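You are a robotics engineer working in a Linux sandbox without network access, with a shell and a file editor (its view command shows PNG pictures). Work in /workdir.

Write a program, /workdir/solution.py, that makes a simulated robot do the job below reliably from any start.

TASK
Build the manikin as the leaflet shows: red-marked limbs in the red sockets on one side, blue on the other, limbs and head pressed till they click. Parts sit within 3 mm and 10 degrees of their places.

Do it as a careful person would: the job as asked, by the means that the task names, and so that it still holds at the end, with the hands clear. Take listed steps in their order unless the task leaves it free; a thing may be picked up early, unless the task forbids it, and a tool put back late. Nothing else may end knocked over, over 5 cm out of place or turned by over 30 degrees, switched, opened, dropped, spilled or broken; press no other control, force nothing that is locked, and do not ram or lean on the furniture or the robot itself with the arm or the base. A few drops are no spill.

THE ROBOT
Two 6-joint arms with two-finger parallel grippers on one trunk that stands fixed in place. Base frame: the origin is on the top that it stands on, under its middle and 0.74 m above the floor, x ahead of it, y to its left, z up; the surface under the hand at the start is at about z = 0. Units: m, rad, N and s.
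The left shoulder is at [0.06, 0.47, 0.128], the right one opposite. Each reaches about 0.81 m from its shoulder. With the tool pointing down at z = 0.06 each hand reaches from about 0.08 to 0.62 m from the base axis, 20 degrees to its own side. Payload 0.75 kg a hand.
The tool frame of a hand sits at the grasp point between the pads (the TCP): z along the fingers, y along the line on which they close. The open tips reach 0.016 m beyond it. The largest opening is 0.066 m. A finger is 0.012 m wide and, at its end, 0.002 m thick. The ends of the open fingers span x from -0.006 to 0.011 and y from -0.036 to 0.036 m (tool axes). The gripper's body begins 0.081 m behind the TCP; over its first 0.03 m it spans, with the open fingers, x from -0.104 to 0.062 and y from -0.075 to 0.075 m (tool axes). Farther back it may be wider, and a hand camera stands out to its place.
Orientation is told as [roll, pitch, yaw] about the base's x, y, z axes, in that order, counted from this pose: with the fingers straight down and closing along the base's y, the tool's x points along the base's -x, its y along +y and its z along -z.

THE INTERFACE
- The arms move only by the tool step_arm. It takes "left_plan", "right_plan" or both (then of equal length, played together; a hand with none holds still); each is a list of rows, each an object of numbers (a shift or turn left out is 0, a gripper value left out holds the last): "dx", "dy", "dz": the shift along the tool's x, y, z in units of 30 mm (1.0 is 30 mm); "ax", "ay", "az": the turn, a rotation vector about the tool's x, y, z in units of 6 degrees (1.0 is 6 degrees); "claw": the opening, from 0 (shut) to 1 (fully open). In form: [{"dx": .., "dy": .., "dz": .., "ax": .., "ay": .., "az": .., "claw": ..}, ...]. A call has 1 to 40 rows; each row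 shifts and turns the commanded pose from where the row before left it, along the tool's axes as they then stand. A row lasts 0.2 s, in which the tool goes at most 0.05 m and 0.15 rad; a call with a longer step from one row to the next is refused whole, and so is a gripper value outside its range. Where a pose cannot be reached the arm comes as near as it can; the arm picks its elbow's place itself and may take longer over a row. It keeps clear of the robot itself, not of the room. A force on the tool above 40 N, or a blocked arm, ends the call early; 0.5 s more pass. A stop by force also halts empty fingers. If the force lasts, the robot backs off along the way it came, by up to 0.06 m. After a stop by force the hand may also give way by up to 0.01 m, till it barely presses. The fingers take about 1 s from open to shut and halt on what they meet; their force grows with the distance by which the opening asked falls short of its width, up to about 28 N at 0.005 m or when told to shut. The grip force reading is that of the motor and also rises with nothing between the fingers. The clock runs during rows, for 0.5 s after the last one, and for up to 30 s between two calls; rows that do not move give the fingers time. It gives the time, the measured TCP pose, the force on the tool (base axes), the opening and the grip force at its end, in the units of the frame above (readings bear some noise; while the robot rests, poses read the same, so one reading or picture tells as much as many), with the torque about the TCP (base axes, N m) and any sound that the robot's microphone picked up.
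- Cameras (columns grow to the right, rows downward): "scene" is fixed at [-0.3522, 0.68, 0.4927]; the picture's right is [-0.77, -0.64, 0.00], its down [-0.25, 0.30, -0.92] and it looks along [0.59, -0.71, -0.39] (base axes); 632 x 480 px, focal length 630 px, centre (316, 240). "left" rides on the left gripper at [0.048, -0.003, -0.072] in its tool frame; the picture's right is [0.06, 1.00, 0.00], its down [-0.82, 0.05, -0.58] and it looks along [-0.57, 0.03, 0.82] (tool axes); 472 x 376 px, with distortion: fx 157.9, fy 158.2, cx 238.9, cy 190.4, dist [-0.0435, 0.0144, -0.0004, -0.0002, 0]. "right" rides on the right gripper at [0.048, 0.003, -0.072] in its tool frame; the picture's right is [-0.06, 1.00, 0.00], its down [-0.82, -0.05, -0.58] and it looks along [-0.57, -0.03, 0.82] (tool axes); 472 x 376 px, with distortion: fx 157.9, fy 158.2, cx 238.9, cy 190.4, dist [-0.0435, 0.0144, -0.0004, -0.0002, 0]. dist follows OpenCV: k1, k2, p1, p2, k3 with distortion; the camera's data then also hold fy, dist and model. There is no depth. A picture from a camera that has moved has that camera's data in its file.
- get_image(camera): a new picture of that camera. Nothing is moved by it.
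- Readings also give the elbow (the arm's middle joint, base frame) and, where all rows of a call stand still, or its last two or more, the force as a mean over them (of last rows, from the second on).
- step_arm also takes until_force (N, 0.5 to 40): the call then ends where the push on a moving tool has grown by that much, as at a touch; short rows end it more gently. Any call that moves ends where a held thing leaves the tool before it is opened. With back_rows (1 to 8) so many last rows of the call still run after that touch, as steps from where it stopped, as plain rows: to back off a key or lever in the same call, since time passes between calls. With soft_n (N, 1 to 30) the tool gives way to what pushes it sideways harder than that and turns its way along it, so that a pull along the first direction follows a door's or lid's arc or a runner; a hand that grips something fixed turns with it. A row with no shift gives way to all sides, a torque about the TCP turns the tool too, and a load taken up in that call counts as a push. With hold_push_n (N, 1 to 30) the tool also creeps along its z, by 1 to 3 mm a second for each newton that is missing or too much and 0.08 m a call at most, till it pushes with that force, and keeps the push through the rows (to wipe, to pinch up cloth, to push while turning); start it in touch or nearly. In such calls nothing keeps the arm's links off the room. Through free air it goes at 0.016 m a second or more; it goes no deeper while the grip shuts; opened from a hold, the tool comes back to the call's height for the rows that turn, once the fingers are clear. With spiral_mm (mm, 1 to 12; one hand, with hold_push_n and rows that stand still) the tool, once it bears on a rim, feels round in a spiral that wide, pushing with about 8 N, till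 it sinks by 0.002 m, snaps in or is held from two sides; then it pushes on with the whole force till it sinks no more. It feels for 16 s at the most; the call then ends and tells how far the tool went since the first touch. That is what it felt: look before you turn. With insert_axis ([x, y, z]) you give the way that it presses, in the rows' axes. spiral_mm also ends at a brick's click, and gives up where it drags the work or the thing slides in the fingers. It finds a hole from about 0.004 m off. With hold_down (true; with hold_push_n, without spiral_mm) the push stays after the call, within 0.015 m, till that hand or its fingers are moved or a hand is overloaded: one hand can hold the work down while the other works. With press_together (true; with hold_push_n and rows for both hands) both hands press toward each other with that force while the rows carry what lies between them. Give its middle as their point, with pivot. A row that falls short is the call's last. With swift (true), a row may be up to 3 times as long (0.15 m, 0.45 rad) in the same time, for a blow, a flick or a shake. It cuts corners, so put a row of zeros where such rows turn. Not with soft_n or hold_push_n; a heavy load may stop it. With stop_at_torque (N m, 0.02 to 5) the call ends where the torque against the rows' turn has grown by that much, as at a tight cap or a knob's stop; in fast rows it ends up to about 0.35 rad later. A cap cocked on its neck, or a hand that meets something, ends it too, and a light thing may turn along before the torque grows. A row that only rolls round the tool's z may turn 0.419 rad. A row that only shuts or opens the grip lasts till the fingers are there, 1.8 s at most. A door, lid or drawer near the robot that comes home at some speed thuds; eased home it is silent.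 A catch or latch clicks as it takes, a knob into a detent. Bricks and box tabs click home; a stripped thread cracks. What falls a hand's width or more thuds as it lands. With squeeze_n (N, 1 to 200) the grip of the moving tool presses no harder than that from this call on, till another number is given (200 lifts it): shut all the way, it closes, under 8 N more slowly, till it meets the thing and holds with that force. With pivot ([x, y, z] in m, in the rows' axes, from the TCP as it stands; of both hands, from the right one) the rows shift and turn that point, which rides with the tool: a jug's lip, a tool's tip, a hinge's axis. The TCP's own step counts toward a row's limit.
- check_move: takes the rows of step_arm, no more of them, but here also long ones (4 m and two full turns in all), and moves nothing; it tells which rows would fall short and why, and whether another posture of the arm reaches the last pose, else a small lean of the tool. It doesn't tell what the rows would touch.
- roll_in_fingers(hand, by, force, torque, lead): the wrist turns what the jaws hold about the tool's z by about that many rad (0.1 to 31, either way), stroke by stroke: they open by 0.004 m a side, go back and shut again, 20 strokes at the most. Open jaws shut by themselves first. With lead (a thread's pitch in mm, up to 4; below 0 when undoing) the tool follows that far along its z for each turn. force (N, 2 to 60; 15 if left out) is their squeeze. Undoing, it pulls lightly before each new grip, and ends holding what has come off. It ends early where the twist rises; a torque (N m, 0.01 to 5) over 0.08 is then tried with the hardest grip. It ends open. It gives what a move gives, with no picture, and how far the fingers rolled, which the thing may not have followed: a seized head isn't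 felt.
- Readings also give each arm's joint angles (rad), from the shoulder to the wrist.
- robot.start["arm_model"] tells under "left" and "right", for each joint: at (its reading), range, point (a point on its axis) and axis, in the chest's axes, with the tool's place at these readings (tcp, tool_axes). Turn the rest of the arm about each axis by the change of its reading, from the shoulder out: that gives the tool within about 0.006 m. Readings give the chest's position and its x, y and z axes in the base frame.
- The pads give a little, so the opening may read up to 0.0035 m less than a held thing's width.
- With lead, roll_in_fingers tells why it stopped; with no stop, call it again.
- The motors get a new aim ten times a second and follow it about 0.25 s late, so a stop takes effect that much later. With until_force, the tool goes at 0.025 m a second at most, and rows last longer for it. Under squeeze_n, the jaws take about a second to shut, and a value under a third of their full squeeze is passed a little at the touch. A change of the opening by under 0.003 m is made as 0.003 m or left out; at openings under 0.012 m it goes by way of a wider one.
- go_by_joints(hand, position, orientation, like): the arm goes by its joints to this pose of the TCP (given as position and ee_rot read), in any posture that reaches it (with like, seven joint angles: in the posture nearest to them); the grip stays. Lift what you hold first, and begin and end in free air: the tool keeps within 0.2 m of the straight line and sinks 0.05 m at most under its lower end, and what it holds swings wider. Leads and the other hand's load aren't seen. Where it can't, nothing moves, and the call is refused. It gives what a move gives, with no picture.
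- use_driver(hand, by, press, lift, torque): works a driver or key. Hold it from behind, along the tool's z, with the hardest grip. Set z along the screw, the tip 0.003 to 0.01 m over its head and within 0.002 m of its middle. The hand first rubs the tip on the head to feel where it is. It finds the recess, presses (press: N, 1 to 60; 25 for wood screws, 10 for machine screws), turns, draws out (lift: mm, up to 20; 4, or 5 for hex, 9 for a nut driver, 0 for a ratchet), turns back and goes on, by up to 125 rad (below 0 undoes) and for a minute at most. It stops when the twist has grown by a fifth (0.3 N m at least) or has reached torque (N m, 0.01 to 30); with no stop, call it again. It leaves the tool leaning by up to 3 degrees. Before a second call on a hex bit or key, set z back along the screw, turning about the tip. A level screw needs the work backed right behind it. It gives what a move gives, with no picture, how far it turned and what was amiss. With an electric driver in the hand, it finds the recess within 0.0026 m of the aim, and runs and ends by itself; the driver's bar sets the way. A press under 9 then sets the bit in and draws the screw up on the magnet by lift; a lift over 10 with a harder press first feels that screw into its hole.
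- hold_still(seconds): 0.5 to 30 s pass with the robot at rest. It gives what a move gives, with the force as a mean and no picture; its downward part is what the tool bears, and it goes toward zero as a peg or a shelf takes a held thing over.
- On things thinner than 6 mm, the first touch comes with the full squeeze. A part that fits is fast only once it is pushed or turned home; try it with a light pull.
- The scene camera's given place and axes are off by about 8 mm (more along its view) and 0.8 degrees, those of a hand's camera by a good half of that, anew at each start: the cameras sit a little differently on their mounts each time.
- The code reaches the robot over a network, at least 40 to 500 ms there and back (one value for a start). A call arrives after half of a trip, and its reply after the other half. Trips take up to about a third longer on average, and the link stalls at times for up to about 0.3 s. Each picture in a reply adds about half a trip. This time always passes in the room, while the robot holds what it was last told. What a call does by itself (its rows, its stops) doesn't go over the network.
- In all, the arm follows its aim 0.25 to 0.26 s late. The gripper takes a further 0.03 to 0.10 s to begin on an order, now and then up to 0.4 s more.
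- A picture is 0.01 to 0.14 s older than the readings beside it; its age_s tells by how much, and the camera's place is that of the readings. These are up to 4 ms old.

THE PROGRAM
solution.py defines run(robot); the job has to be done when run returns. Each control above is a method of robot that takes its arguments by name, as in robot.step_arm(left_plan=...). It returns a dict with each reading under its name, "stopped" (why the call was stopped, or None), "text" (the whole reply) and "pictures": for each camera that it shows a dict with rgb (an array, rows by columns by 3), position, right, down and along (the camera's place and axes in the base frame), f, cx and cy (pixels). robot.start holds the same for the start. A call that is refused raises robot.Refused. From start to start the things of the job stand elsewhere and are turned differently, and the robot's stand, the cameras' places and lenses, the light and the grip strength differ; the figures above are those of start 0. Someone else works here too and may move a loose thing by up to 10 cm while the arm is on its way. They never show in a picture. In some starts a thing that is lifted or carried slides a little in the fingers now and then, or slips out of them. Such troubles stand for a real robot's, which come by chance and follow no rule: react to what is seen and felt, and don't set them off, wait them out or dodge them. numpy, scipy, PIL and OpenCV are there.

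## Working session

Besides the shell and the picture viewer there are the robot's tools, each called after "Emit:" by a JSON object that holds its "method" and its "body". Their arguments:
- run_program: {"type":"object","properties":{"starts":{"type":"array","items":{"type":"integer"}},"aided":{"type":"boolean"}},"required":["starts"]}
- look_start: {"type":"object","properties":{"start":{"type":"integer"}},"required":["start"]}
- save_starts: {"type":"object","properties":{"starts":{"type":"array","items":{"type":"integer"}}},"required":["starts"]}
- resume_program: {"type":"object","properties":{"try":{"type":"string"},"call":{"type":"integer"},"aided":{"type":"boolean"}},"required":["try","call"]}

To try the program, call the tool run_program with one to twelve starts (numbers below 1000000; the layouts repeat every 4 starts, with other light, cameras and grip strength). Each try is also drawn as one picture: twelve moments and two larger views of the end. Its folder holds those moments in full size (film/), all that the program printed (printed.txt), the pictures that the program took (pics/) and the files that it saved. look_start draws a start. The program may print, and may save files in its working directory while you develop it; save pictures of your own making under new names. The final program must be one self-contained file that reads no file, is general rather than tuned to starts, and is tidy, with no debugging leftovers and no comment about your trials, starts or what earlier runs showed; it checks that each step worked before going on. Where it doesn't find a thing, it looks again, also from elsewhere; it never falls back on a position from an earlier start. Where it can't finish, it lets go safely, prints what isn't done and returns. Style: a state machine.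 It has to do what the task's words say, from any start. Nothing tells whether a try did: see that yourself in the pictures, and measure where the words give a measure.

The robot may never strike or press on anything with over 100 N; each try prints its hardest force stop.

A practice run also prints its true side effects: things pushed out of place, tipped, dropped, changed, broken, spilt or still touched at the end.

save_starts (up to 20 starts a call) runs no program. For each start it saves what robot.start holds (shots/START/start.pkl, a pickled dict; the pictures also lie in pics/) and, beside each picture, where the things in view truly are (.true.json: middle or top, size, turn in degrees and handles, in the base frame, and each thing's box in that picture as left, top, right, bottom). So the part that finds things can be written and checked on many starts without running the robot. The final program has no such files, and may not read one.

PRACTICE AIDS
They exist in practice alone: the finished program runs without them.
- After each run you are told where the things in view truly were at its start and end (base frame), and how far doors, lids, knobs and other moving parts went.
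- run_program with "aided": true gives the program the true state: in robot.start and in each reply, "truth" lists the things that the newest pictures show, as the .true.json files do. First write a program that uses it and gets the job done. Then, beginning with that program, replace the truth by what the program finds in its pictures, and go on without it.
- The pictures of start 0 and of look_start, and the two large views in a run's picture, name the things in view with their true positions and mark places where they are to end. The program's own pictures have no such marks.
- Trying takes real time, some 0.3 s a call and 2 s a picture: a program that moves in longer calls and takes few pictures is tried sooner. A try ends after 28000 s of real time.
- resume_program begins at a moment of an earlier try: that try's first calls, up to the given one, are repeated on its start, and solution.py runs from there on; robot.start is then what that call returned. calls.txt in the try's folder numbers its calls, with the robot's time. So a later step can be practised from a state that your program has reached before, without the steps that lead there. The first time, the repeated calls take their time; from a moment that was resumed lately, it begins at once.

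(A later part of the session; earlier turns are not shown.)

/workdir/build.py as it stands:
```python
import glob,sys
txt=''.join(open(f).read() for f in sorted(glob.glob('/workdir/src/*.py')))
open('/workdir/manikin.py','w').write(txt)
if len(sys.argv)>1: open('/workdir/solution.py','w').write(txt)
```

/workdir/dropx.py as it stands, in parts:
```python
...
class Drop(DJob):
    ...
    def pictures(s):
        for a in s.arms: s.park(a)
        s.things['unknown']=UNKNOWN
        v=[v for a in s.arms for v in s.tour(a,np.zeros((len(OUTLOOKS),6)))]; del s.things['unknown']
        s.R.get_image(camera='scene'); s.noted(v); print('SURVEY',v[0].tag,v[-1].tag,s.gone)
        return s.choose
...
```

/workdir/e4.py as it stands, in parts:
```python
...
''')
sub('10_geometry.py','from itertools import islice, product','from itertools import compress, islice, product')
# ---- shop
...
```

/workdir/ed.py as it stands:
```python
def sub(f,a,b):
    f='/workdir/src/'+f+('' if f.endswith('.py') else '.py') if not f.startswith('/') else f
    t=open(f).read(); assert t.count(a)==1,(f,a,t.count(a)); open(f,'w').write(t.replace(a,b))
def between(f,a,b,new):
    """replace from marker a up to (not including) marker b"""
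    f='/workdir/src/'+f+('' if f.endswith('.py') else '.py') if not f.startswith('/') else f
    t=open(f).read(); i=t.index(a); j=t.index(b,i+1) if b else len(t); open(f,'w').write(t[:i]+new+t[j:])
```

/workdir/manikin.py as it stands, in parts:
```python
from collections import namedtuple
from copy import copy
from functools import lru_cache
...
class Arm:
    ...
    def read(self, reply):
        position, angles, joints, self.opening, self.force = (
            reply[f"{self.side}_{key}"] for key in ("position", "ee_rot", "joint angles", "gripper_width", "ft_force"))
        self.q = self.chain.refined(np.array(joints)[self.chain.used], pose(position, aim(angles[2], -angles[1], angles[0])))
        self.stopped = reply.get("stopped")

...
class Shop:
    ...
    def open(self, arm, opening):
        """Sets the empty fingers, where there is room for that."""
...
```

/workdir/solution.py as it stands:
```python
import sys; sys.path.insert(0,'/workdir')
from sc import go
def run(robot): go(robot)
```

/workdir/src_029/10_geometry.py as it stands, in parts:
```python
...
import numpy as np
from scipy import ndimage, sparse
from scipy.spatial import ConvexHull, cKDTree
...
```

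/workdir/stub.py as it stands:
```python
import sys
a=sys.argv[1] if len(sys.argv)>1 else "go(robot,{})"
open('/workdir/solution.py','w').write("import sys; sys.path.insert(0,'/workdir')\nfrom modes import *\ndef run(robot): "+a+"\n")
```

```bash
cd /workdir && cat src/25_fit.py src/27_find.py
```

```text
# ---------------------------------------------------------------- fitting shapes to pictures

# Colour of each material as log(red / green) and log(green / blue), then the spread of each.
COLOURS = {"wood": (0.14, 0.27, 0.11, 0.15), "peg": (0.14, 0.27, 0.11, 0.15), "holder": (0.27, 0.34, 0.15, 0.18),
           "base": (0.29, 0.21, 0.15, 0.14), "metal": (0.01, 0.05, 0.1, 0.1), "paper": (0.08, 0.14, 0.09, 0.12)}
TABLE_COLOUR = (-0.10, 0.15)
VIEW_SPREAD = np.r_[[0.0007] * 3, [0.12 * DEG] * 3]       # how well a camera's pose is known
Fit = namedtuple("Fit", "pose score count")
FITS = 0.15     # the share of an outline that lies on edges if the thing is there


def spread_of(shift, height, lean, turn):
    """A pose's uncertainty, from millimetres sideways and up, and degrees of lean and turn."""
    return np.r_[np.array([shift, shift, height]) / 1000, np.array([lean, lean, turn]) * DEG]


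def tints(view):
    """For each pixel its red value, and its log(red / green) and log(green / blue) without the camera's cast."""
    rgb = cv2.GaussianBlur(view.rgb.astype(np.float32), (0, 0), 0.6)
    return rgb[..., 0], *np.moveaxis(-np.diff(np.log(rgb + 10)) - view.rig.cast.astype(np.float32), -1, 0)


def likeness(view, material):
    """For each pixel, from 0 to 1, how much it looks like the material."""
    if material not in view.maps:
        red, a, b = tints(view)
        if material in COLOURS:
            a0, b0, sa, sb = COLOURS[material]
            rich = np.clip(np.minimum((330 - red) / 200, red / 60), 0.3, 1)       # colours pale in glare and in the dark
            like = np.exp(-0.25 * ((((a - rich * a0) / sa) ** 2 + ((b - rich * b0) / sb) ** 2) / (0.3 + 0.7 * rich) ** 2) ** 2)
        else:
            like = {"red": 2.5 * (a - b - 0.1), "blue": 0.4 - 2 * (a + b), "hole": 0.9 * (4.9 - np.log(red + 10)),
                    "table": (a < -0.04) & (b > 0.04) & (red > 35) & (red < 215)}[material]
        view.maps[material] = np.clip(like, 0, 1).astype(np.float32)
    return view.maps[material]


def sample(image, pixels):
    pixels = np.asarray(pixels, np.float32)
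    return cv2.remap(image, pixels[..., 0], pixels[..., 1], cv2.INTER_LINEAR, borderMode=cv2.BORDER_REPLICATE)


def visible_outline(view, thing, scene, spacing=2.5):
    """The outline that should show in the view: points and normals in the thing's frame, and solid numbers."""
    pixel = 1 / view.focal[0]
    eye = apply(inv(thing.pose), view.pose[:3, 3])
    pieces = [solid.outline(eye, spacing * pixel) for solid in thing.solids]
    points, normals = (np.vstack(column) for column in zip(*pieces))
    index = np.concatenate([np.full(len(piece[0]), i) for i, piece in enumerate(pieces)])
    keep = view.contains(apply(thing.pose, points)) & (thing.distance(apply(thing.pose, points)) > -0.0004)
    points, normals, index = points[keep], normals[keep], index[keep]
    materials = np.array([solid.material for solid in thing.solids])[index]
    depth, rays = norm(points - eye), unit(points - eye)
    keep = np.ones(len(points), bool)
    for other in scene + view.fingers + view.other_arm:
        T = inv(other.pose) @ thing.pose
        origin = apply(T, eye)
        beside, within = (unit(rays + k * pixel * normals) @ T[:3, :3].T for k in (1.5, -1.5))
        for i, solid in enumerate(other.solids):
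            live = keep & ~((index == i) & (other is thing))
            run = solid.entry(origin, beside[live])
            hidden = np.where(materials[live] == solid.material, np.isfinite(run), run < depth[live] - 0.004)
            keep[live] = ~hidden & (solid.entry(origin, within[live]) > depth[live] - 0.004)
    return points[keep], normals[keep], index[keep]


def find_edges(view, points, normals, materials, reach):
    """Edges along the normal of each outline point: its pixel and normal, their offsets and merits."""
    pixels = view.project(points)
    local = view.project(points + 1e-4 * np.cross(normals, unit(points - view.pose[:3, 3]))) - pixels
    along = unit(local)
    across = along[:, ::-1] * (1, -1)
    across *= np.sign(((view.project(points + 1e-4 * normals) - pixels) * across).sum(1))[:, None]
    steps = np.arange(-reach - 2, reach + 2.1, 0.5)
    line = pixels[:, None] + steps[:, None] * across[:, None]
    strips = [sample(view.colour, line + k * along[:, None]) for k in (-1, 0, 1)]
    colour = sum(strips) / 3
    slope = norm(colour[:, 2:] - colour[:, :-2]) / (colour[:, 1:-1, 0] + 25)
    skew = (norm(strips[2] - strips[0]) / (colour[..., 0] + 25))[:, 4:-4]
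    like = np.empty(line.shape[:2], np.float32)
    for material in set(materials):
        like[materials == material] = sample(likeness(view, material), line[materials == material])
    before, here, after = slope[:, 2:-4], slope[:, 3:-3], slope[:, 4:-2]
    inside, outside = np.maximum(like[:, :-8], like[:, 2:-6]), like[:, 8:]
    merit = ((here >= before) & (here > after)) * here / (here + 0.08) * np.clip(inside - 0.7 * outside, 0, 1)
    merit /= 1 + (1.5 * skew / (here + 1e-6)) ** 2
    merit *= 0.6 / (merit.max(1, keepdims=True) + 0.1)      # a faint edge counts if it has no rival
    offsets = steps[4:-4] + 0.25 * np.clip((after - before) / np.maximum(2 * here - before - after, 1e-6), -1, 1)
    return pixels, across, offsets, merit


def pick_edges(offsets, merit, moved, width):
    """The likeliest edge of each line once the outline has moved: its distance and weight."""
    distance = offsets - moved[:, None]
    vote = merit * np.exp(-0.5 * (distance / width) ** 2)
    rows, best = np.arange(len(vote)), vote.argmax(1)
    return distance[rows, best], vote[rows, best]


def outline_lines(view, thing, scene, reach):
    """For the thing's outline in a view: how each point moves with the thing, and the edges across it."""
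    points, normals, index = visible_outline(view, thing, scene)
    if len(points) < 4:
        return None
    points, normals = apply(thing.pose, points), normals @ thing.pose[:3, :3].T
    materials = np.array([solid.material for solid in thing.solids])[index]
    pixels, across, offsets, merit = find_edges(view, points, normals, materials, reach)
    slope = np.stack([((view.project(points + 1e-6 * e) - pixels) * across).sum(1) * 1e6 for e in np.eye(3)], 1)
    return points, slope, offsets, merit


def fit(guesses, views, scene, widths=(3, 1.5, 1, 0.8), focus=None):
    """Lays the outlines of things on their edges, while each view may give a little.

    A guess is a thing, the spread of its pose, and the point (in its frame) about which it may turn.
    The outline near the focus counts most.
    Gives for each its new pose, the share of its outline that lies on edges, and that outline's number of points.
    """
    things, views = [guess[0].at(guess[0].pose) for guess in guesses], [copy(view) for view in views]
    spread = np.concatenate([guess[1] for guess in guesses] + [VIEW_SPREAD] * len(views))
    drift = np.zeros(len(spread))
    for turn, width in enumerate(widths):
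        reach, columns = int(3 * width + 7) if turn == 0 else 6, []
        pivots = [apply(thing.pose, guess[2]) for thing, guess in zip(things, guesses)]
        for i, (k, view) in product(range(len(things)), enumerate(views, len(things))):
            shown = [thing.at(view.then.get(thing.name, pose()) @ thing.pose) for thing in things]
            lines = outline_lines(view, shown[i], scene + shown, reach)
            if lines:
                points, slope = lines[:2]
                J = np.zeros((len(points), len(spread)))
                J[:, 6 * i:6 * i + 6] = np.c_[slope, np.cross(points - pivots[i], slope)]
                J[:, 6 * k:6 * k + 6] = -np.c_[slope, np.cross(points - view.pose[:3, 3], slope)]
                stress = np.ones(len(J)) if focus is None else 0.5 + 3 * np.exp(-(norm(points - focus) / 0.016) ** 2)
                columns.append((J, *lines[2:], stress, np.full(len(J), i)))
        if not columns:
            return [Fit(guess[0].pose, 0.0, 0) for guess in guesses]
        J, offsets, merit, stress, owner = (np.concatenate(column) for column in zip(*columns))
        step = np.zeros(len(spread))
        if turn == 0:
            for i in set(owner):
                own = slice(6 * i, 6 * i + 6)
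                step[own] = best_guess(J[owner == i, own], merit[owner == i], spread[own], reach)
            width = width / 1.5
        for _ in range(5):
            distance, weight = pick_edges(offsets, merit, J @ step, width)
            weight = weight * stress
            step = step + np.linalg.solve((J.T * weight) @ J + np.diag(spread ** -2.0),
                                          J.T @ (weight * distance) - (drift + step) / spread ** 2)
        drift += step
        for body, pivot, change in zip(things + views, pivots + [view.pose[:3, 3] for view in views], step.reshape(-1, 6)):
            body.pose = nudged(pose(pivot), change) @ pose(-pivot) @ body.pose
    votes = pick_edges(offsets, merit, J @ step, 1.0)[1]
    return [Fit(thing.pose, votes[owner == i].sum() / (np.sum(owner == i) + 5), np.sum(owner == i)) for i, thing in enumerate(things)]


def search(guess, views, scene, wide):
    """Fits one thing from many first poses within a wide spread, and gives the best fit."""
    thing, spread, pivot = guess
    pivot, fits = pose(apply(thing.pose, pivot)), []
    for step in [np.zeros(6)] + [sign * 1.3 * axis for axis in np.diag(wide)[wide > spread] for sign in (1, -1)]:
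        start = thing.at(nudged(pivot, step) @ inv(pivot) @ thing.pose)
        fits.append(fit([(start, *guess[1:])], views, scene, (3, 2, 1))[0])
    return max(fits, key=lambda found: found.score - 0.004 * np.sum((gap(found.pose @ inv(thing.pose) @ pivot, pivot) / wide) ** 2))


def best_guess(J, merit, spread, reach):
    """Of many random steps within the spread, the one that puts most of the outline near edges."""
    some = slice(None, None, max(1, len(J) // 400))
    steps = np.random.default_rng(0).normal(size=(1500, 6)) * np.linspace(0, 1.3, 1500)[:, None]
    places = np.arange(merit.shape[1])
    votes = (merit[some, :, None] * np.exp(-0.5 * ((places[:, None] - places) / 3) ** 2)).max(1)
    columns = np.round(2 * ((steps * spread) @ J[some].T + reach)).astype(int) + 1
    gains = np.pad(votes, ((0, 0), (1, 1)))[np.arange(len(votes)), np.clip(columns, 0, len(places) + 1)].mean(1)
    return steps[np.argmax(gains - 0.002 * (steps ** 2).sum(1))] * spread


# ---------------------------------------------------------------- finding things on the table

CELL = 0.005
FIELD = np.array([(-0.2, -0.5, CELL), (0.68, 0.5, 0.16)])       # corners of the space that is searched
FOUND = 0.2     # how well a thing has to fit to count as found
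ROUND, REVERSIBLE = ("waist", "neck", "head"), ("waist", "neck")
ANY_YAW = np.arange(0, 360, 8)
YAWS = {"leaflet": np.arange(-140, -39, 2), "pelvis": np.arange(-180, 0, 8), **dict.fromkeys(ROUND, np.zeros(1))}


def measure_cast(views):
    """The tint of one camera's views, from the colour of the table."""
    points = np.mgrid[0:0.4:0.01, -0.35:0.35:0.01, 0:1].reshape(3, -1).T
    logs = []
    for view in views:
        x, y = np.round(view.project(points[view.contains(points)])).astype(int).T
        logs.append(np.log(view.rgb[y, x][free_pixels(view, view.fingers)[y, x] > 0] + 10.0))
    colours = -np.diff(np.vstack(logs))
    return np.median(colours[colours[:, 0] < np.quantile(colours[:, 0], 0.8)], 0) - TABLE_COLOUR


def has_moved(thing, view, scene):
    """Whether the table shows where the foot of a thing should be."""
    solid = max(thing.solids, key=lambda solid: solid.volume)
    points = solid.surface(0.004)
    points = points[apply(thing.pose, points)[:, 2] < 0.025]
    points = points[::1 + len(points) // 300]
    outward = unit((points @ solid.planes[:, :3].T + solid.planes[:, 3] > -0.001) @ solid.planes[:, :3])
    points = apply(thing.pose, points - 0.005 * outward)
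    points = points[view.contains(points) & (norm(points - view.pose[:3, 3]) < 0.6)]
    points = points[unhidden(view.pose[:3, 3], points, scene + hand_things(view.tool, view.opening) + view.other_arm)]
    table = likeness(view, "table") * free_pixels(view, view.fingers, 10)
    return len(points) > 30 and sample(table, view.project(points)[None]).mean() > 0.06


def agreement(views, points, known=()):
    """For a 2-D array of points, the share of the views in which each looks wooden, red and blue.

    Where known things show, a view says little.
    """
    total = np.zeros((*points.shape[:2], 4), np.float32)
    for view in views:
        wooden = np.max([likeness(view, material) for material in ("wood", "holder", "base")], 0)
        layers = np.dstack([wooden, likeness(view, "red"), likeness(view, "blue"), np.ones_like(wooden)])
        layers[free_pixels(view, known, 1) == 0] = (0.04, 0, 0, 0.08)
        layers *= free_pixels(view, view.fingers)[..., None]
        for rows in (slice(first, first + 16) for first in range(0, len(points), 16)):
            local = apply(inv(view.pose), points[rows]).astype(np.float32)
            weights = np.maximum(unit(local)[..., 2:] - 0.3, 0) / norm(local)[..., None] ** 2
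            total[rows] += cv2.remap(layers, view.pixels(local).astype(np.float32), None, cv2.INTER_LINEAR) * weights
    return total[..., :3] / (total[..., 3:] + 1.5)


def marks_merit(thing, views):
    """From -1 to 1, how much more the coloured marks of a thing show their own colour than the other."""
    merits = [sign * np.subtract(*agreement(views, apply(thing.pose, [0.8 * solid.vertices + 0.2 * solid.middle]))[0, :, 1:].T).mean()
              for solid in thing.solids for sign, colour in ((1, "red"), (-1, "blue")) if solid.material == colour]
    return np.mean(merits) if merits else 0.0


def probes(thing):
    """Points in and around a thing, the first of them low and deep; for each a layer of the field, its value and a weight."""
    corners = apply(thing.pose, thing.corners)
    low, high = np.maximum(corners.min(0) - 0.012, (-1, -1, CELL)), np.minimum(corners.max(0) + 0.012, (1, 1, FIELD[1, 2] - CELL))
    strength = 0.94
    if thing.name == "leaflet":     # paper looks half like wood, and only its lower front is seen from all round
        high, strength = np.minimum(high, (1, -0.07, 0.015)), 0.75
    points = np.random.default_rng(0).uniform(low, high, (4000, 3))
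    points = points[np.abs(thing.distance(points)) < 0.015][:300]
    points = points[np.argsort(thing.distance(points) + 0.2 * points[:, 2])]
    eyes = (low + high) / 2 + loft([(0.45, 0.1), (0.35, 0.3)], sides=7) - (0, 0.3 * (strength < 0.9), 0)
    covered = strength * np.mean([~unhidden(eye, 2 * points - eye, [thing]) for eye in eyes], 0)
    groups = [(points, np.zeros(len(points), int), covered, np.full(len(points), 1 / len(points) / covered.var()))]
    groups += [(apply(thing.pose, [solid.middle]), [layer], [1.0], [0.1]) for solid in thing.solids
               for layer, colour in ((1, "red"), (2, "blue")) if solid.material == colour]
    return [np.concatenate(column) for column in zip(*groups)]


def attitudes(thing):
    """Poses in which a fallen part may lie on the table or on something low; a limb may also lean."""
    centre = np.average([solid.vertices.mean(0) for solid in thing.solids], 0, [solid.volume for solid in thing.solids])
    fine, coarse = sphere(2000), sphere(200)
    if thing.name in ROUND:
        fine = np.c_[norm(fine[:, :2]), np.zeros(len(fine)), fine[:, 2]]
    heights, rough = (((centre - thing.corners) @ ups.T).max(0) for ups in (fine, coarse))
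    rests = [(up, z) for up, height in zip(fine, heights) for z in (0, 0.02)
             if height <= heights[fine @ up > 0.94].min() and (up[2] > -0.5 or thing.name not in REVERSIBLE)]
    if thing.name in JOINTS:
        rests += [(up, 0) for up in coarse[rough < heights.min() + 0.02]]
    return [pose(UP * (z - (thing.corners @ up).min()), towards(up).T) for up, z in rests]


class Field:
    """What the views agree on, cell by cell."""

    def __init__(self, views, known=()):
        self.views, self.scene = views, []
        self.points = np.stack(np.meshgrid(*[np.arange(low, high, CELL) for low, high in FIELD.T], indexing="ij"), -1, dtype=np.float32)
        self.values = agreement(views, self.points.reshape(len(self.points), -1, 3), known).reshape(self.points.shape)
        for thing in known:
            self.claim(thing)

    def claim(self, thing):
        """Leaves what a thing fills out of later searches."""
        for points, values in zip(self.points, self.values):
            cells = (values[..., 0] > 0.25) & (norm(points - apply(thing.pose, thing.middle)) < thing.radius + 0.01)
            if cells.any():
                values[cells] *= (thing.distance(points[cells]) > 0.005)[:, None]
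        self.scene.append(thing)

    def guesses(self, thing, yaws):
        """Poses that suit a thing that is shifted and turned on the table, each with its misfit; the best come first."""
        points, layers, values, weights = probes(thing)
        anchor = points[0] * FLAT
        cells = np.argwhere(self.values[:, :, round(points[0, 2] / CELL) - 1, 0] > 0.55 * values[0])
        strides = np.array(self.values.strides) // self.values.itemsize
        offsets = [np.round((points - anchor) @ rot(UP * yaw).T / CELL - UP).astype(int) @ strides[:3] + layers for yaw in yaws]
        misfits = np.array([np.concatenate([(self.values.take(some[:, None] + offset, mode="clip") - values) ** 2 @ weights
                                            for some in np.array_split(cells @ strides[:2], 20)]) for offset in offsets])
        turns = np.array([rot(UP * yaw) @ (apply(thing.pose, thing.middle) - anchor) for yaw in yaws])
        middles = FIELD[0, :2] + CELL * cells + turns[:, None, :2]
        while misfits.min(initial=np.inf) < np.inf:
            turn, cell = np.unravel_index(misfits.argmin(), misfits.shape)
            yield misfits[turn, cell], flat_pose(*(FIELD[0, :2] + CELL * cells[cell]), 0, yaws[turn]) @ pose(-anchor) @ thing.pose
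            misfits[(norm(middles - middles[turn, cell]) < 0.03) & (np.cos(yaws - yaws[turn]) > -0.3)[:, None]] = np.inf

    def views_of(self, thing):
        """The nearest views that show a thing."""
        middle = apply(thing.pose, [thing.middle])
        views = [view for view in self.views
                 if view.contains(middle, 15)[0] and unhidden(view.pose[:3, 3], middle, view.fingers + self.scene)[0]]
        return sorted(views, key=lambda view: norm(view.pose[:3, 3] - middle[0]))[:8]

    def best_fit(self, thing, poses, spread):
        best = Fit(thing.pose, 0.0, 0)
        for where in poses:
            views = self.views_of(thing.at(where))
            found = fit([(thing.at(where), spread, thing.middle)], views, self.scene, (2, 1, 0.8))[0]
            found = found._replace(score=found.score + 0.2 * marks_merit(thing.at(found.pose), views))
            best = max(best, found, key=lambda fit: fit.score)
        return best

    def find(self, thing, before):
        """The best fit of a thing that stands upright: where it was before, or clearly better anywhere else on the table."""
        guesses = [where for _, where in islice(self.guesses(thing, YAWS.get(thing.name, ANY_YAW) * DEG), 4)]
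        anew, again = (self.best_fit(thing, poses, spread_of(3, 0.7, 0.01, 5)) for poses in (guesses, [before]))
        return anew if anew.score > max(again.score + 0.04, FOUND) or again.score <= FOUND else again

    def find_fallen(self, thing, seats):
        """The best fit of a part that may lie anyhow, or have dropped into one of its seats."""
        spread = spread_of(3, 3, 5, 5) if thing.name in JOINTS else spread_of(3, 1, 2, 5)
        guesses = [guess for T in attitudes(thing) for guess in islice(self.guesses(thing.at(T), ANY_YAW * DEG), 3)]
        poses = [where for _, where in sorted(guesses, key=lambda guess: guess[0])[:24]]
        leans = [pose(), *(pose(rotation=rot(axis)) for axis in loft([(0, 0.2)], sides=6))]
        best = self.best_fit(thing, poses + [seat @ lean for seat, lean in product(seats, leans)], spread)
        middle = pose(thing.middle)
        rolls = [best.pose @ middle @ flat_pose(0, 0, 0, roll) @ inv(middle) for roll in np.arange(0, 360, 30) * DEG]
        return best if thing.name in ROUND else self.best_fit(thing, rolls, spread)
```

```bash
cd /workdir && export OMP_NUM_THREADS=1 && cat > /tmp/e.py <<'E'
from ed import *
sub('10_geometry','''from collections import namedtuple
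''','''"""Builds the manikin in the leaflet's order: legs, pelvis, waist, chest, neck, head, arms.

The hand cameras survey the table, which also calibrates both arms. All things are measured by laying the outlines of
their shapes on the edges in the pictures. The job is a state machine (see Job), which takes each part through

    choose -> reach -> take -> carry -> align -> insert -> press -> release -> check

with detours by regrasp, offer and take_over (a better grip), withdraw (a miss) and push (not yet home).
Any trouble leads back to survey and seek, which find all things anew; square and finish end the job.
"""
from collections import namedtuple
''')
E
PYTHONPATH=. python /tmp/e.py && python build.py && python - <<'E'
import ast,re,collections
t=open('/workdir/manikin.py').read(); tree=ast.parse(t)
words=collections.Counter(re.findall(r'[A-Za-z_]\w*',re.sub(r'""".*?"""|#[^\n]*','',t,flags=re.S)))
names=set()
for n in ast.walk(tree):
    if isinstance(n,(ast.FunctionDef,ast.ClassDef)): names.add(n.name)
    if isinstance(n,ast.Name) and isinstance(n.ctx,ast.Store): names.add(n.id)
    if isinstance(n,ast.Attribute) and isinstance(n.ctx,ast.Store): names.add(n.attr)
    if isinstance(n,ast.alias): names.add(n.asname or n.name)
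    if isinstance(n,ast.arg): names.add(n.arg)
print('once:',[n for n in names if words[n]<2])
for f in ast.walk(tree):
    if isinstance(f,ast.FunctionDef):
        st={n.id for n in ast.walk(f) if isinstance(n,ast.Name) and isinstance(n.ctx,ast.Store)}|{a.arg for a in f.args.args}
        ld={n.id for n in ast.walk(f) if isinstance(n,ast.Name) and isinstance(n.ctx,ast.Load)}
        if st-ld-{'_','self'}: print(f.name,st-ld)
print(max(map(len,t.splitlines())),len(t.splitlines()))
E
python stub.py "go(robot,{48:['waist','neck'],49:['chest','blue arm'],50:'hand',51:['red leg','head']})"; cat solution.py; rm -rf src_031; cp -r src src_031
```

```text
once: ['ndimage']
136 2200
import sys; sys.path.insert(0,'/workdir')
from modes import *
def run(robot): go(robot,{48:['waist','neck'],49:['chest','blue arm'],50:'hand',51:['red leg','head']})
```

```bash
cd /workdir && sed -i 's/from scipy import ndimage, sparse/from scipy import sparse/' src/10_geometry.py && python build.py && grep -n ndimage dv.py dj.py modes.py gp.py hv.py mod.py; python -c "import modes; print('ok')"; rm -rf src_031; cp -r src src_031; df -h /workdir | tail -1
```

```text
ok
/dev/vda        252G   14G   68G  17% /
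```

Emit:
{"method": "run_program", "body": {"starts": [44,45,46,47,48,49,50,51], "aided": true}}

```text
start 44: the program ran to its end; ended at 1418 s after 886 calls; force stops 0; side effects: none; picture: runs/031_start44/film.png
truly, at the start (base frame, m): manikin stand middle [0.22, 0.08, 0.149], turned -89.0 degrees; manikin pelvis middle [0.131, -0.045, 0.016], turned -117.0 degrees; manikin chest middle [0.04, 0.226, 0.029], turned -58.0 degrees; manikin neck middle [0.156, -0.145, 0.008], turned -112.0 degrees; straight manikin leg middle [0.27, 0.218, 0.084], turned -85.0 degrees; bent manikin leg middle [0.244, -0.094, 0.084], turned -91.0 degrees; raised manikin arm middle [0.261, 0.333, 0.15], turned -85.0 degrees; hanging manikin arm middle [0.235, -0.216, 0.07], turned -91.0 degrees; manikin head middle [0.047, -0.185, 0.02], turned -123.0 degrees; leaflet middle [0.485, 0.155, 0.133], turned -88.0 degrees; limb holder middle [0.242, -0.151, 0.053], turned -91.0 degrees; limb holder middle [0.268, 0.263, 0.053], turned -85.0 degrees
truly, at the end (base frame, m): manikin stand middle [0.219, 0.08, 0.149], turned -89.0 degrees; manikin pelvis middle [0.22, 0.079, 0.177], turned -92.0 degrees; manikin waist ball middle [0.22, 0.079, 0.202], turned -57.0 degrees; manikin chest middle [0.219, 0.08, 0.24], turned -90.0 degrees; manikin neck middle [0.219, 0.08, 0.277], turned -91.0 degrees; straight manikin leg middle [0.213, 0.098, 0.084], turned -89.0 degrees; bent manikin leg middle [0.209, 0.054, 0.084], turned -89.0 degrees; raised manikin arm middle [0.219, 0.141, 0.3], turned -88.0 degrees; hanging manikin arm middle [0.213, 0.02, 0.22], turned -91.0 degrees; manikin head middle [0.22, 0.079, 0.305], turned 87.0 degrees; limb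 holder middle [0.268, 0.263, 0.053], turned -84.0 degrees; ink pad middle [0.065, -0.72, 0.147], turned -90.0 degrees; leaflet middle [0.485, 0.155, 0.133], turned -88.0 degrees

start 45: the program ran to its end; ended at 1108 s after 727 calls; force stops 0; side effects: none; picture: runs/031_start45/film.png
truly, at the start (base frame, m): manikin stand middle [0.299, 0.053, 0.149], turned -72.0 degrees; manikin pelvis middle [0.15, 0.027, 0.016], turned -83.0 degrees; manikin waist ball middle [0.071, 0.064, 0.009], turned -104.0 degrees; manikin chest middle [0.039, 0.165, 0.029], turned -53.0 degrees; manikin neck middle [0.131, -0.047, 0.008], turned -103.0 degrees; straight manikin leg middle [0.332, 0.247, 0.084], turned -69.0 degrees; bent manikin leg middle [0.338, -0.088, 0.084], turned -121.0 degrees; raised manikin arm middle [0.293, 0.356, 0.15], turned -69.0 degrees; hanging manikin arm middle [0.267, -0.188, 0.07], turned -121.0 degrees; limb holder middle [0.306, -0.135, 0.053], turned -121.0 degrees; leaflet middle [0.532, 0.031, 0.133], turned -88.0 degrees; limb holder middle [0.318, 0.29, 0.053], turned -69.0 degrees
truly, at the end (base frame, m): manikin stand middle [0.299, 0.053, 0.149], turned -72.0 degrees; manikin pelvis middle [0.299, 0.052, 0.177], turned -73.0 degrees; manikin waist ball middle [0.299, 0.052, 0.202], turned -5.0 degrees; manikin chest middle [0.299, 0.053, 0.24], turned -76.0 degrees; manikin neck middle [0.299, 0.053, 0.277], turned -11.0 degrees; straight manikin leg middle [0.287, 0.069, 0.084], turned -73.0 degrees; bent manikin leg middle [0.297, 0.025, 0.084], turned -73.0 degrees; raised manikin arm middle [0.284, 0.113, 0.3], turned -75.0 degrees; hanging manikin arm middle [0.308, -0.006, 0.22], turned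 -75.0 degrees; manikin head middle [0.299, 0.053, 0.305], turned 97.0 degrees; limb holder middle [0.317, 0.29, 0.053], turned -70.0 degrees; ink pad middle [0.065, -0.72, 0.147], turned -90.0 degrees

start 46: the program ran to its end; ended at 1251 s after 743 calls; force stops 0; side effects: none; picture: runs/031_start46/film.png
truly, at the start (base frame, m): manikin stand middle [0.24, -0.018, 0.149], turned -97.0 degrees; manikin pelvis middle [0.111, -0.026, 0.016], turned -107.0 degrees; manikin waist ball middle [0.105, 0.062, 0.009], turned -103.0 degrees; manikin chest middle [0.016, 0.186, 0.029], turned -102.0 degrees; manikin neck middle [0.025, -0.164, 0.008], turned -94.0 degrees; straight manikin leg middle [0.206, 0.203, 0.084], turned -107.0 degrees; bent manikin leg middle [0.232, -0.179, 0.084], turned -103.0 degrees; raised manikin arm middle [0.242, 0.313, 0.15], turned -107.0 degrees; hanging manikin arm middle [0.197, -0.297, 0.07], turned -103.0 degrees; manikin head middle [0.032, -0.23, 0.02], turned -91.0 degrees; limb holder middle [0.222, 0.245, 0.053], turned -107.0 degrees; limb holder middle [0.218, -0.235, 0.053], turned -103.0 degrees; leaflet middle [0.443, 0.067, 0.133], turned -92.0 degrees
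truly, at the end (base frame, m): manikin stand middle [0.239, -0.018, 0.149], turned -97.0 degrees; manikin pelvis middle [0.239, -0.018, 0.177], turned -97.0 degrees; manikin waist ball middle [0.238, -0.018, 0.202], turned -48.0 degrees; manikin chest middle [0.239, -0.018, 0.24], turned -96.0 degrees; manikin neck middle [0.239, -0.017, 0.277], turned 69.0 degrees; straight manikin leg middle [0.235, 0.002, 0.084], turned -97.0 degrees; bent manikin leg middle [0.227, -0.04, 0.085], turned -97.0 degrees; raised manikin arm middle [0.245, 0.044, 0.299], turned -97.0 degrees; hanging manikin arm middle [0.227, -0.076, 0.22], turned -95.0 degrees; manikin head middle [0.238, -0.017, 0.304], turned 99.0 degrees; limb holder middle [0.221, 0.246, 0.053], turned -107.0 degrees; limb holder middle [0.218, -0.236, 0.053], turned -104.0 degrees

start 47: the program ran to its end; ended at 1844 s after 1102 calls; force stops 0; side effects: none; picture: runs/031_start47/film.png
truly, at the start (base frame, m): manikin stand middle [0.282, 0.024, 0.149], turned -93.0 degrees; manikin pelvis middle [0.166, -0.008, 0.016], turned -77.0 degrees; manikin waist ball middle [0.108, 0.078, 0.009], turned -115.0 degrees; manikin chest middle [0.154, 0.269, 0.029], turned -79.0 degrees; manikin neck middle [0.164, -0.104, 0.008], turned -115.0 degrees; straight manikin leg middle [0.316, 0.171, 0.084], turned -56.0 degrees; bent manikin leg middle [0.287, -0.147, 0.084], turned -114.0 degrees; raised manikin arm middle [0.254, 0.268, 0.15], turned -56.0 degrees; hanging manikin arm middle [0.231, -0.256, 0.07], turned -114.0 degrees; manikin head middle [0.152, -0.272, 0.02], turned -74.0 degrees; leaflet middle [0.509, 0.065, 0.133], turned -87.0 degrees; limb holder middle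 [0.293, 0.209, 0.053], turned -56.0 degrees; limb holder middle [0.262, -0.198, 0.053], turned -114.0 degrees
truly, at the end (base frame, m): manikin stand middle [0.282, 0.022, 0.149], turned -94.0 degrees; manikin pelvis middle [0.282, 0.022, 0.177], turned -90.0 degrees; manikin waist ball middle [0.282, 0.022, 0.202], turned -37.0 degrees; manikin chest middle [0.282, 0.022, 0.24], turned -94.0 degrees; manikin neck middle [0.283, 0.022, 0.277], turned -138.0 degrees; straight manikin leg middle [0.277, 0.041, 0.084], turned -95.0 degrees; bent manikin leg middle [0.27, -0.003, 0.084], turned -94.0 degrees; raised manikin arm middle [0.287, 0.083, 0.3], turned -96.0 degrees; hanging manikin arm middle [0.273, -0.037, 0.22], turned -93.0 degrees; manikin head middle [0.282, 0.022, 0.304], turned 56.0 degrees; ink pad middle [0.065, -0.72, 0.147], turned -90.0 degrees; limb holder middle [0.293, 0.209, 0.053], turned -57.0 degrees; limb holder middle [0.263, -0.2, 0.053], turned -115.0 degrees

start 48: the program ran to its end; ended at 2343 s after 1123 calls; force stops 0; side effects: none; picture: runs/031_start48/film.png
truly, at the start (base frame, m): manikin stand middle [0.22, 0.08, 0.149], turned -89.0 degrees; manikin pelvis middle [0.131, -0.045, 0.016], turned -117.0 degrees; manikin waist ball middle [0.079, 0.071, 0.009], turned -81.0 degrees; manikin chest middle [0.04, 0.226, 0.029], turned -58.0 degrees; manikin neck middle [0.156, -0.145, 0.008], turned -112.0 degrees; straight manikin leg middle [0.27, 0.218, 0.084], turned -85.0 degrees; bent manikin leg middle [0.244, -0.094, 0.084], turned -91.0 degrees; raised manikin arm middle [0.261, 0.333, 0.15], turned -85.0 degrees; hanging manikin arm middle [0.235, -0.216, 0.07], turned -91.0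 degrees; manikin head middle [0.047, -0.185, 0.02], turned -123.0 degrees; leaflet middle [0.485, 0.155, 0.133], turned -88.0 degrees; limb holder middle [0.242, -0.151, 0.053], turned -91.0 degrees; limb holder middle [0.268, 0.263, 0.053], turned -85.0 degrees
truly, at the end (base frame, m): manikin stand middle [0.214, 0.081, 0.149], turned -94.0 degrees; manikin pelvis middle [0.214, 0.081, 0.177], turned -91.0 degrees; manikin waist ball middle [0.214, 0.081, 0.202], turned -119.0 degrees; manikin chest middle [0.214, 0.081, 0.24], turned -93.0 degrees; manikin neck middle [0.214, 0.081, 0.277], turned 44.0 degrees; straight manikin leg middle [0.209, 0.1, 0.084], turned -95.0 degrees; bent manikin leg middle [0.202, 0.056, 0.084], turned -95.0 degrees; raised manikin arm middle [0.217, 0.143, 0.3], turned -94.0 degrees; hanging manikin arm middle [0.206, 0.022, 0.22], turned -91.0 degrees; manikin head middle [0.214, 0.081, 0.304], turned 86.0 degrees; limb holder middle [0.268, 0.263, 0.053], turned -85.0 degrees; ink pad middle [0.065, -0.72, 0.147], turned -90.0 degrees; leaflet middle [0.486, 0.155, 0.133], turned -88.0 degrees

start 49: the program ran to its end; ended at 3553 s after 1711 calls; force stops 5, the hardest at 52 N; side effects: none; picture: runs/031_start49/film.png
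truly, at the start (base frame, m): manikin stand middle [0.299, 0.053, 0.149], turned -72.0 degrees; manikin pelvis middle [0.15, 0.027, 0.016], turned -83.0 degrees; manikin chest middle [0.039, 0.165, 0.029], turned -53.0 degrees; manikin neck middle [0.131, -0.047, 0.008], turned -103.0 degrees; straight manikin leg middle [0.332, 0.247, 0.084], turned -69.0 degrees; bent manikin leg middle [0.338, -0.088, 0.084], turned -121.0 degrees; raised manikin arm middle [0.293, 0.356, 0.15], turned -69.0 degrees; hanging manikin arm middle [0.267, -0.188, 0.07], turned -121.0 degrees; manikin head middle [0.048, -0.128, 0.02], turned -117.0 degrees; limb holder middle [0.306, -0.135, 0.053], turned -121.0 degrees; leaflet middle [0.532, 0.031, 0.133], turned -88.0 degrees; limb holder middle [0.318, 0.29, 0.053], turned -69.0 degrees
truly, at the end (base frame, m): manikin stand middle [0.299, 0.053, 0.149], turned -72.0 degrees; manikin pelvis middle [0.299, 0.053, 0.177], turned -72.0 degrees; manikin waist ball middle [0.299, 0.053, 0.202], turned 6.0 degrees; manikin chest middle [0.298, 0.053, 0.24], turned -72.0 degrees; manikin neck middle [0.298, 0.053, 0.277], turned 37.0 degrees; straight manikin leg middle [0.287, 0.069, 0.084], turned -72.0 degrees; bent manikin leg middle [0.297, 0.025, 0.084], turned -72.0 degrees; raised manikin arm middle [0.293, 0.356, 0.15], turned -69.0 degrees; hanging manikin arm middle [0.266, -0.549, 0.011], turned 154.0 degrees; manikin head middle [0.299, 0.052, 0.304], turned -79.0 degrees; limb holder middle [0.318, 0.29, 0.053], turned -69.0 degrees; ink pad middle [0.065, -0.72, 0.147], turned -90.0 degrees

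start 50: the program ran to its end; ended at 3168 s after 1610 calls; force stops 0; side effects: none; picture: runs/031_start50/film.png
truly, at the start (base frame, m): manikin stand middle [0.24, -0.018, 0.149], turned -97.0 degrees; manikin pelvis middle [0.111, -0.026, 0.016], turned -107.0 degrees; manikin waist ball middle [0.105, 0.062, 0.009], turned -103.0 degrees; manikin chest middle [0.016, 0.186, 0.029], turned -102.0 degrees; manikin neck middle [0.025, -0.164, 0.008], turned -94.0 degrees; straight manikin leg middle [0.206, 0.203, 0.084], turned -107.0 degrees; bent manikin leg middle [0.232, -0.179, 0.084], turned -103.0 degrees; raised manikin arm middle [0.242, 0.313, 0.15], turned -107.0 degrees; hanging manikin arm middle [0.197, -0.297, 0.07], turned -103.0 degrees; manikin head middle [0.032, -0.23, 0.02], turned -91.0 degrees; limb holder middle [0.218, -0.235, 0.053], turned -103.0 degrees; limb holder middle [0.222, 0.245, 0.053], turned -107.0 degrees
truly, at the end (base frame, m): manikin stand middle [0.241, -0.018, 0.149], turned -98.0 degrees; manikin pelvis middle [0.241, -0.018, 0.177], turned -99.0 degrees; manikin waist ball middle [0.241, -0.018, 0.202], turned -70.0 degrees; manikin chest middle [0.242, -0.018, 0.24], turned -99.0 degrees; manikin neck middle [0.241, -0.018, 0.277], turned 72.0 degrees; straight manikin leg middle [0.238, 0.002, 0.084], turned -98.0 degrees; bent manikin leg middle [0.228, -0.042, 0.084], turned -99.0 degrees; raised manikin arm middle [0.252, 0.043, 0.3], turned -100.0 degrees; hanging manikin arm middle [0.227, -0.076, 0.22], turned -99.0 degrees; manikin head middle [0.241, -0.017, 0.304], turned 111.0 degrees; limb holder middle [0.222, 0.246, 0.053], turned -107.0 degrees; limb holder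 middle [0.218, -0.236, 0.053], turned -104.0 degrees

start 51: the program ran to its end; ended at 483 s after 241 calls; force stops 0; side effects: mk leg red is still touched; picture: runs/031_start51/film.png
truly, at the start (base frame, m): manikin stand middle [0.282, 0.024, 0.149], turned -93.0 degrees; manikin pelvis middle [0.166, -0.008, 0.016], turned -77.0 degrees; manikin waist ball middle [0.108, 0.078, 0.009], turned -115.0 degrees; manikin chest middle [0.154, 0.269, 0.029], turned -79.0 degrees; manikin neck middle [0.164, -0.104, 0.008], turned -115.0 degrees; straight manikin leg middle [0.316, 0.171, 0.084], turned -56.0 degrees; bent manikin leg middle [0.287, -0.147, 0.084], turned -114.0 degrees; raised manikin arm middle [0.254, 0.268, 0.15], turned -56.0 degrees; hanging manikin arm middle [0.231, -0.256, 0.07], turned -114.0 degrees; manikin head middle [0.152, -0.272, 0.02], turned -74.0 degrees; leaflet middle [0.509, 0.065, 0.133], turned -87.0 degrees; limb holder middle [0.293, 0.209, 0.053], turned -56.0 degrees; limb holder middle [0.262, -0.198, 0.053], turned -114.0 degrees
truly, at the end (base frame, m): manikin stand middle [0.282, 0.024, 0.149], turned -93.0 degrees; manikin pelvis middle [0.166, -0.008, 0.016], turned -77.0 degrees; manikin waist ball middle [0.108, 0.078, 0.009], turned -115.0 degrees; manikin chest middle [0.154, 0.269, 0.029], turned -79.0 degrees; manikin neck middle [0.164, -0.104, 0.008], turned -115.0 degrees; straight manikin leg middle [0.461, 0.308, 0.061], turned 49.0 degrees; bent manikin leg middle [0.287, -0.147, 0.084], turned -114.0 degrees; raised manikin arm middle [0.254, 0.269, 0.15], turned -57.0 degrees; hanging manikin arm middle [0.231, -0.256, 0.07], turned -114.0 degrees; manikin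 head middle [0.152, -0.272, 0.02], turned -74.0 degrees; limb holder middle [0.292, 0.21, 0.053], turned -57.0 degrees; leaflet middle [0.51, 0.064, 0.133], turned -87.0 degrees
```

```bash
cd /workdir && for s in 44 45 46 47 48 49 50 51; do echo "== $s"; grep -E "TROUBLE|CRASH|DROP|END|askew" runs/031_start$s/out.txt | cut -c1-170; done
```

```text
== 44
   askew -3.2 truth -5
   askew -2.3 truth -5
   askew 0.9 truth -1
END ['red leg', 'blue leg', 'pelvis', 'waist', 'chest', 'neck', 'head', 'blue arm', 'red arm'] []
== 45
   askew -3.4 truth -5
   askew -1.7 truth -3
   askew 1.4 truth -1
   askew 1.5 truth -1
END ['red leg', 'blue leg', 'pelvis', 'waist', 'chest', 'neck', 'head', 'blue arm', 'red arm'] []
== 46
   askew -1.4 truth 1
   askew -0.1 truth 1
END ['red leg', 'blue leg', 'pelvis', 'waist', 'chest', 'neck', 'head', 'blue arm', 'red arm'] ['the blue leg is not pressed home']
== 47
TROUBLE #642 align blue arm the blue arm or its place does not show
TROUBLE #699 align blue arm the blue arm or its place does not show
TROUBLE #754 reach blue arm the blue arm does not stand as it seemed to
TROUBLE #815 reach blue arm the blue arm does not stand as it seemed to
TROUBLE #876 reach blue arm the blue arm does not stand as it seemed to
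   askew -3.7 truth -3
   askew -0.9 truth 0
END ['red leg', 'blue leg', 'pelvis', 'waist', 'chest', 'neck', 'head', 'blue arm', 'red arm'] []
== 48
DROP waist from [78.4 144.7 206.9]
TROUBLE #297 carry waist dropped
DROP neck from [277.5 47.3 591.8]
TROUBLE #533 carry neck dropped
TROUBLE #653 offer neck the neck had to be laid down
   askew -1.5 truth -1
   askew -1.3 truth -1
   askew 0.7 truth 1
END ['red leg', 'blue leg', 'pelvis', 'waist', 'chest', 'neck', 'head', 'blue arm', 'red arm'] []
== 49
DROP chest from [162.7 51.4 392.6]
TROUBLE #397 carry chest dropped
TROUBLE #650 reach head the head does not stand as it seemed to
DROP blue arm from [488.4 -273.1 517.6]
TROUBLE #879 carry blue arm dropped
TROUBLE #961 seek blue arm the right arm has met something
TROUBLE #1056 seek blue arm not found: blue arm
TROUBLE #1135 seek blue arm the right arm has met something
TROUBLE #1218 seek blue arm the right arm has met something
TROUBLE #1303 seek blue arm not found: blue arm
TROUBLE #1383 seek blue arm not found: blue arm
TROUBLE #1461 seek blue arm the right arm has met something
TROUBLE #1552 seek blue arm not found: blue arm
TROUBLE #1630 seek blue arm the right arm has met something
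TROUBLE #1708 seek blue arm not found: blue arm
END ['red leg', 'blue leg', 'pelvis', 'waist', 'chest', 'neck', 'head'] []
== 50
TROUBLE #1053 take_over blue arm the blue arm has slipped out of the fingers
TROUBLE #1223 take_over blue arm the right hand has missed the blue arm
TROUBLE #1288 take_over blue arm the right hand has missed the blue arm
   askew -1.2 truth -1
   askew -0.9 truth -1
END ['red leg', 'blue leg', 'pelvis', 'waist', 'chest', 'neck', 'head', 'blue arm', 'red arm'] []
== 51
DROP red leg from [317.3 171.1 57.7]
TROUBLE #100 carry red leg dropped
TROUBLE #205 offer red leg no room to lay the red leg down
TROUBLE #208 survey red leg the left arm finds no way aside
TROUBLE #211 survey red leg the left arm finds no way aside
TROUBLE #214 survey red leg the left arm finds no way aside
TROUBLE #217 survey red leg the left arm finds no way aside
TROUBLE #220 survey red leg the left arm finds no way aside
TROUBLE #223 survey red leg the left arm finds no way aside
TROUBLE #226 survey red leg the left arm finds no way aside
TROUBLE #229 survey red leg the left arm finds no way aside
TROUBLE #232 survey red leg the left arm finds no way aside
TROUBLE #235 survey red leg the left arm finds no way aside
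TROUBLE #238 survey red leg the left arm finds no way aside
END [] []
```

```bash
cd /workdir && sed -n '/DROP/,$p' runs/031_start51/out.txt | cut -c1-220 | head -90
```

```text
DROP red leg from [317.3 171.1 57.7]
TROUBLE #100 carry red leg dropped
  truth {'name': 'straight manikin leg', 'centre': [0.317, 0.17, 0.085], 'size': [0.025, 0.035, 0.153], 'yaw': -57.0, 'tilt': 1, 'foot_top_z': [0.008, 0.161]}
Trouble: dropped
#103 survey red leg t189 real227 w23.1 
!!MOVED #104 red leg [0.317, 0.17, 0.085] -57.0 1 -> [0.363, 0.523, 0.301] -42.0 44
!!MOVED #105 red leg [0.363, 0.523, 0.301] -42.0 44 -> [0.455, 0.309, 0.018] 50.0 91
      #105 t196 l  F [0.0, -0.5, -4.6] w 0.0656 heard: thud, thud
   found leaflet vs truth [-2. -3.  0.5] yaw 0 tilt 0.0/0
   found stand vs truth [-3.5 -1.4 0.6] yaw -0 tilt 0.0/0
   found red holder vs truth [-1.8 -1.8 1.8] yaw -0 tilt 0.0/0
   found blue holder vs truth [-4.4 -1.1 1.6] yaw 0 tilt 0.0/0
   found chest vs truth [-1.9 -1.1 0.7] yaw -0 tilt 0.0/0
   found pelvis vs truth [-3.9 -0.6 0.6] yaw -0 tilt 0.0/0
   found waist vs truth [-3.1 -0.6 0.8] yaw 115 tilt 0.0/0
   found head vs truth [-4.7 0.1 1.2] yaw 74 tilt 0.0/0
   found neck vs truth [-3.7 -0.3 -0.1] yaw 115 tilt 0.0/0
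   found red leg vs truth [-454.4 -311.1 -954.7] yaw -50 tilt 0.0/91
#179 seek red leg t320 real354 w65.6 
   fallen red leg True 24 [500.1 263.9 19.1] vs truth [-3.6 -4.6 1.9] yaw 0 tilt 91.2/91
   fallen red leg True 26 [501.9 265.9 20.6] vs truth [-1.2 -1.9 3.5] yaw -0 tilt 91.1/91
#186 choose red leg t365 real426 w65.6 
#186 reach red leg t365 real444 w65.6 left spare [1.8 -7.6 114.2] h96 t89 m10.0 q[0.3 0.2 1.9 0.2 1.1 2.6]
    move #194 l [-1.3 -0. -0.5 0.  0.2 0.1] F [-2.3 2.1 0.2] w35.4 
   fit red leg 195 0.46/106 [0.7 0.  1.2 0.3 -0.3 0. ] vs truth [-0.6 -1.9 4.6] yaw -0 tilt 91.2/91
    move #196 l [1.3 -0.3 1.9 -0.1 0.  0.1] F [0.7 -0.2 2.3] w35.4 
   fit red leg 195,197 0.46/236 [0.1 0.2 0.5 -0.3 -0.5 0.1] vs truth [-0.6 -1.8 4.4] yaw 0 tilt 91.8/91
    settle 3 [1.1 -0.1 0.3 0.3 -0.3 -0. ]
#200 take red leg t414 real474 w35.4 
      #201 t415 l {'squeeze_n': 200} F [2.3, -0.4, 0.0] w 0.0231
    move #202 l [1. -0.6 1.1 -0.2 -0.3 -0.1] F [0.3 -0.3 -5.5] w23.1 
      #203 t419 l {'squeeze_n': 200} F [1.3, 0.5, -5.6] w 0.0231
    move #204 l [0.2 -0.2 0.5 0.1 -0.  0.1] F [0.2 0.9 -6. ] w23.1 
   rising red leg 0.22
   fit red leg 205 0.43/123 [-0.9 0.3 -1.  1.1 -0.9 -0.8] vs truth [-2.5 -1.6 2.6] yaw 0 tilt 92.1/91
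#205 carry red leg t421 real482 w23.1 
#205 regrasp red leg t421 real482 w23.1 
#205 offer red leg t421 real482 w23.1 
TROUBLE #205 offer red leg no room to lay the red leg down
  truth {'name': 'straight manikin leg', 'centre': [0.46, 0.308, 0.06], 'size': [0.025, 0.035, 0.153], 'yaw': 49.0, 'tilt': 91, 'foot_top_z': [0.041, 0.079]}
Trouble: no room to lay the red leg down
#208 survey red leg t421 real555 w23.1 
TROUBLE #208 survey red leg the left arm finds no way aside
  truth {'name': 'straight manikin leg', 'centre': [0.461, 0.308, 0.06], 'size': [0.025, 0.035, 0.153], 'yaw': 49.0, 'tilt': 91, 'foot_top_z': [0.041, 0.079]}
Trouble: the left arm finds no way aside
#211 survey red leg t421 real562 w23.1 
TROUBLE #211 survey red leg the left arm finds no way aside
  truth {'name': 'straight manikin leg', 'centre': [0.461, 0.308, 0.06], 'size': [0.025, 0.035, 0.153], 'yaw': 49.0, 'tilt': 91, 'foot_top_z': [0.042, 0.079]}
Trouble: the left arm finds no way aside
#214 survey red leg t421 real568 w23.1 
TROUBLE #214 survey red leg the left arm finds no way aside
  truth {'name': 'straight manikin leg', 'centre': [0.461, 0.308, 0.061], 'size': [0.025, 0.035, 0.153], 'yaw': 49.0, 'tilt': 91, 'foot_top_z': [0.042, 0.079]}
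Trouble: the left arm finds no way aside
#217 survey red leg t421 real574 w23.1 
TROUBLE #217 survey red leg the left arm finds no way aside
  truth {'name': 'straight manikin leg', 'centre': [0.461, 0.308, 0.061], 'size': [0.025, 0.035, 0.153], 'yaw': 49.0, 'tilt': 91, 'foot_top_z': [0.042, 0.079]}
Trouble: the left arm finds no way aside
#220 survey red leg t421 real580 w23.1 
TROUBLE #220 survey red leg the left arm finds no way aside
  truth {'name': 'straight manikin leg', 'centre': [0.461, 0.308, 0.061], 'size': [0.025, 0.035, 0.153], 'yaw': 49.0, 'tilt': 91, 'foot_top_z': [0.042, 0.079]}
Trouble: the left arm finds no way aside
#223 survey red leg t421 real587 w23.1 
TROUBLE #223 survey red leg the left arm finds no way aside
  truth {'name': 'straight manikin leg', 'centre': [0.461, 0.308, 0.061], 'size': [0.025, 0.035, 0.153], 'yaw': 49.0, 'tilt': 90, 'foot_top_z': [0.042, 0.079]}
Trouble: the left arm finds no way aside
#226 survey red leg t421 real593 w23.1 
TROUBLE #226 survey red leg the left arm finds no way aside
  truth {'name': 'straight manikin leg', 'centre': [0.461, 0.308, 0.061], 'size': [0.025, 0.035, 0.153], 'yaw': 49.0, 'tilt': 90, 'foot_top_z': [0.043, 0.079]}
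Trouble: the left arm finds no way aside
#229 survey red leg t421 real600 w23.1 
TROUBLE #229 survey red leg the left arm finds no way aside
  truth {'name': 'straight manikin leg', 'centre': [0.461, 0.308, 0.061], 'size': [0.025, 0.035, 0.153], 'yaw': 49.0, 'tilt': 90, 'foot_top_z': [0.043, 0.079]}
Trouble: the left arm finds no way aside
#232 survey red leg t421 real606 w23.1 
TROUBLE #232 survey red leg the left arm finds no way aside
  truth {'name': 'straight manikin leg', 'centre': [0.461, 0.308, 0.061], 'size': [0.025, 0.035, 0.153], 'yaw': 49.0, 'tilt': 90, 'foot_top_z': [0.043, 0.079]}
Trouble: the left arm finds no way aside
#235 survey red leg t421 real612 w23.1 
TROUBLE #235 survey red leg the left arm finds no way aside
  truth {'name': 'straight manikin leg', 'centre': [0.461, 0.308, 0.061], 'size': [0.025, 0.035, 0.153], 'yaw': 49.0, 'tilt': 90, 'foot_top_z': [0.043, 0.079]}
Trouble: the left arm finds no way aside
#238 survey red leg t421 real619 w23.1 
TROUBLE #238 survey red leg the left arm finds no way aside
  truth {'name': 'straight manikin leg', 'centre': [0.461, 0.308, 0.061], 'size': [0.025, 0.035, 0.153], 'yaw': 49.0, 'tilt': 90, 'foot_top_z': [0.043, 0.079]}
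END [] []
```

```bash
cd /workdir && sed -n '/choose blue leg/,/reach pelvis/p' runs/031_start46/out.txt | sed -n '/align blue leg/,$p' | cut -c1-150 | head -190
```

```text
(no output)
```

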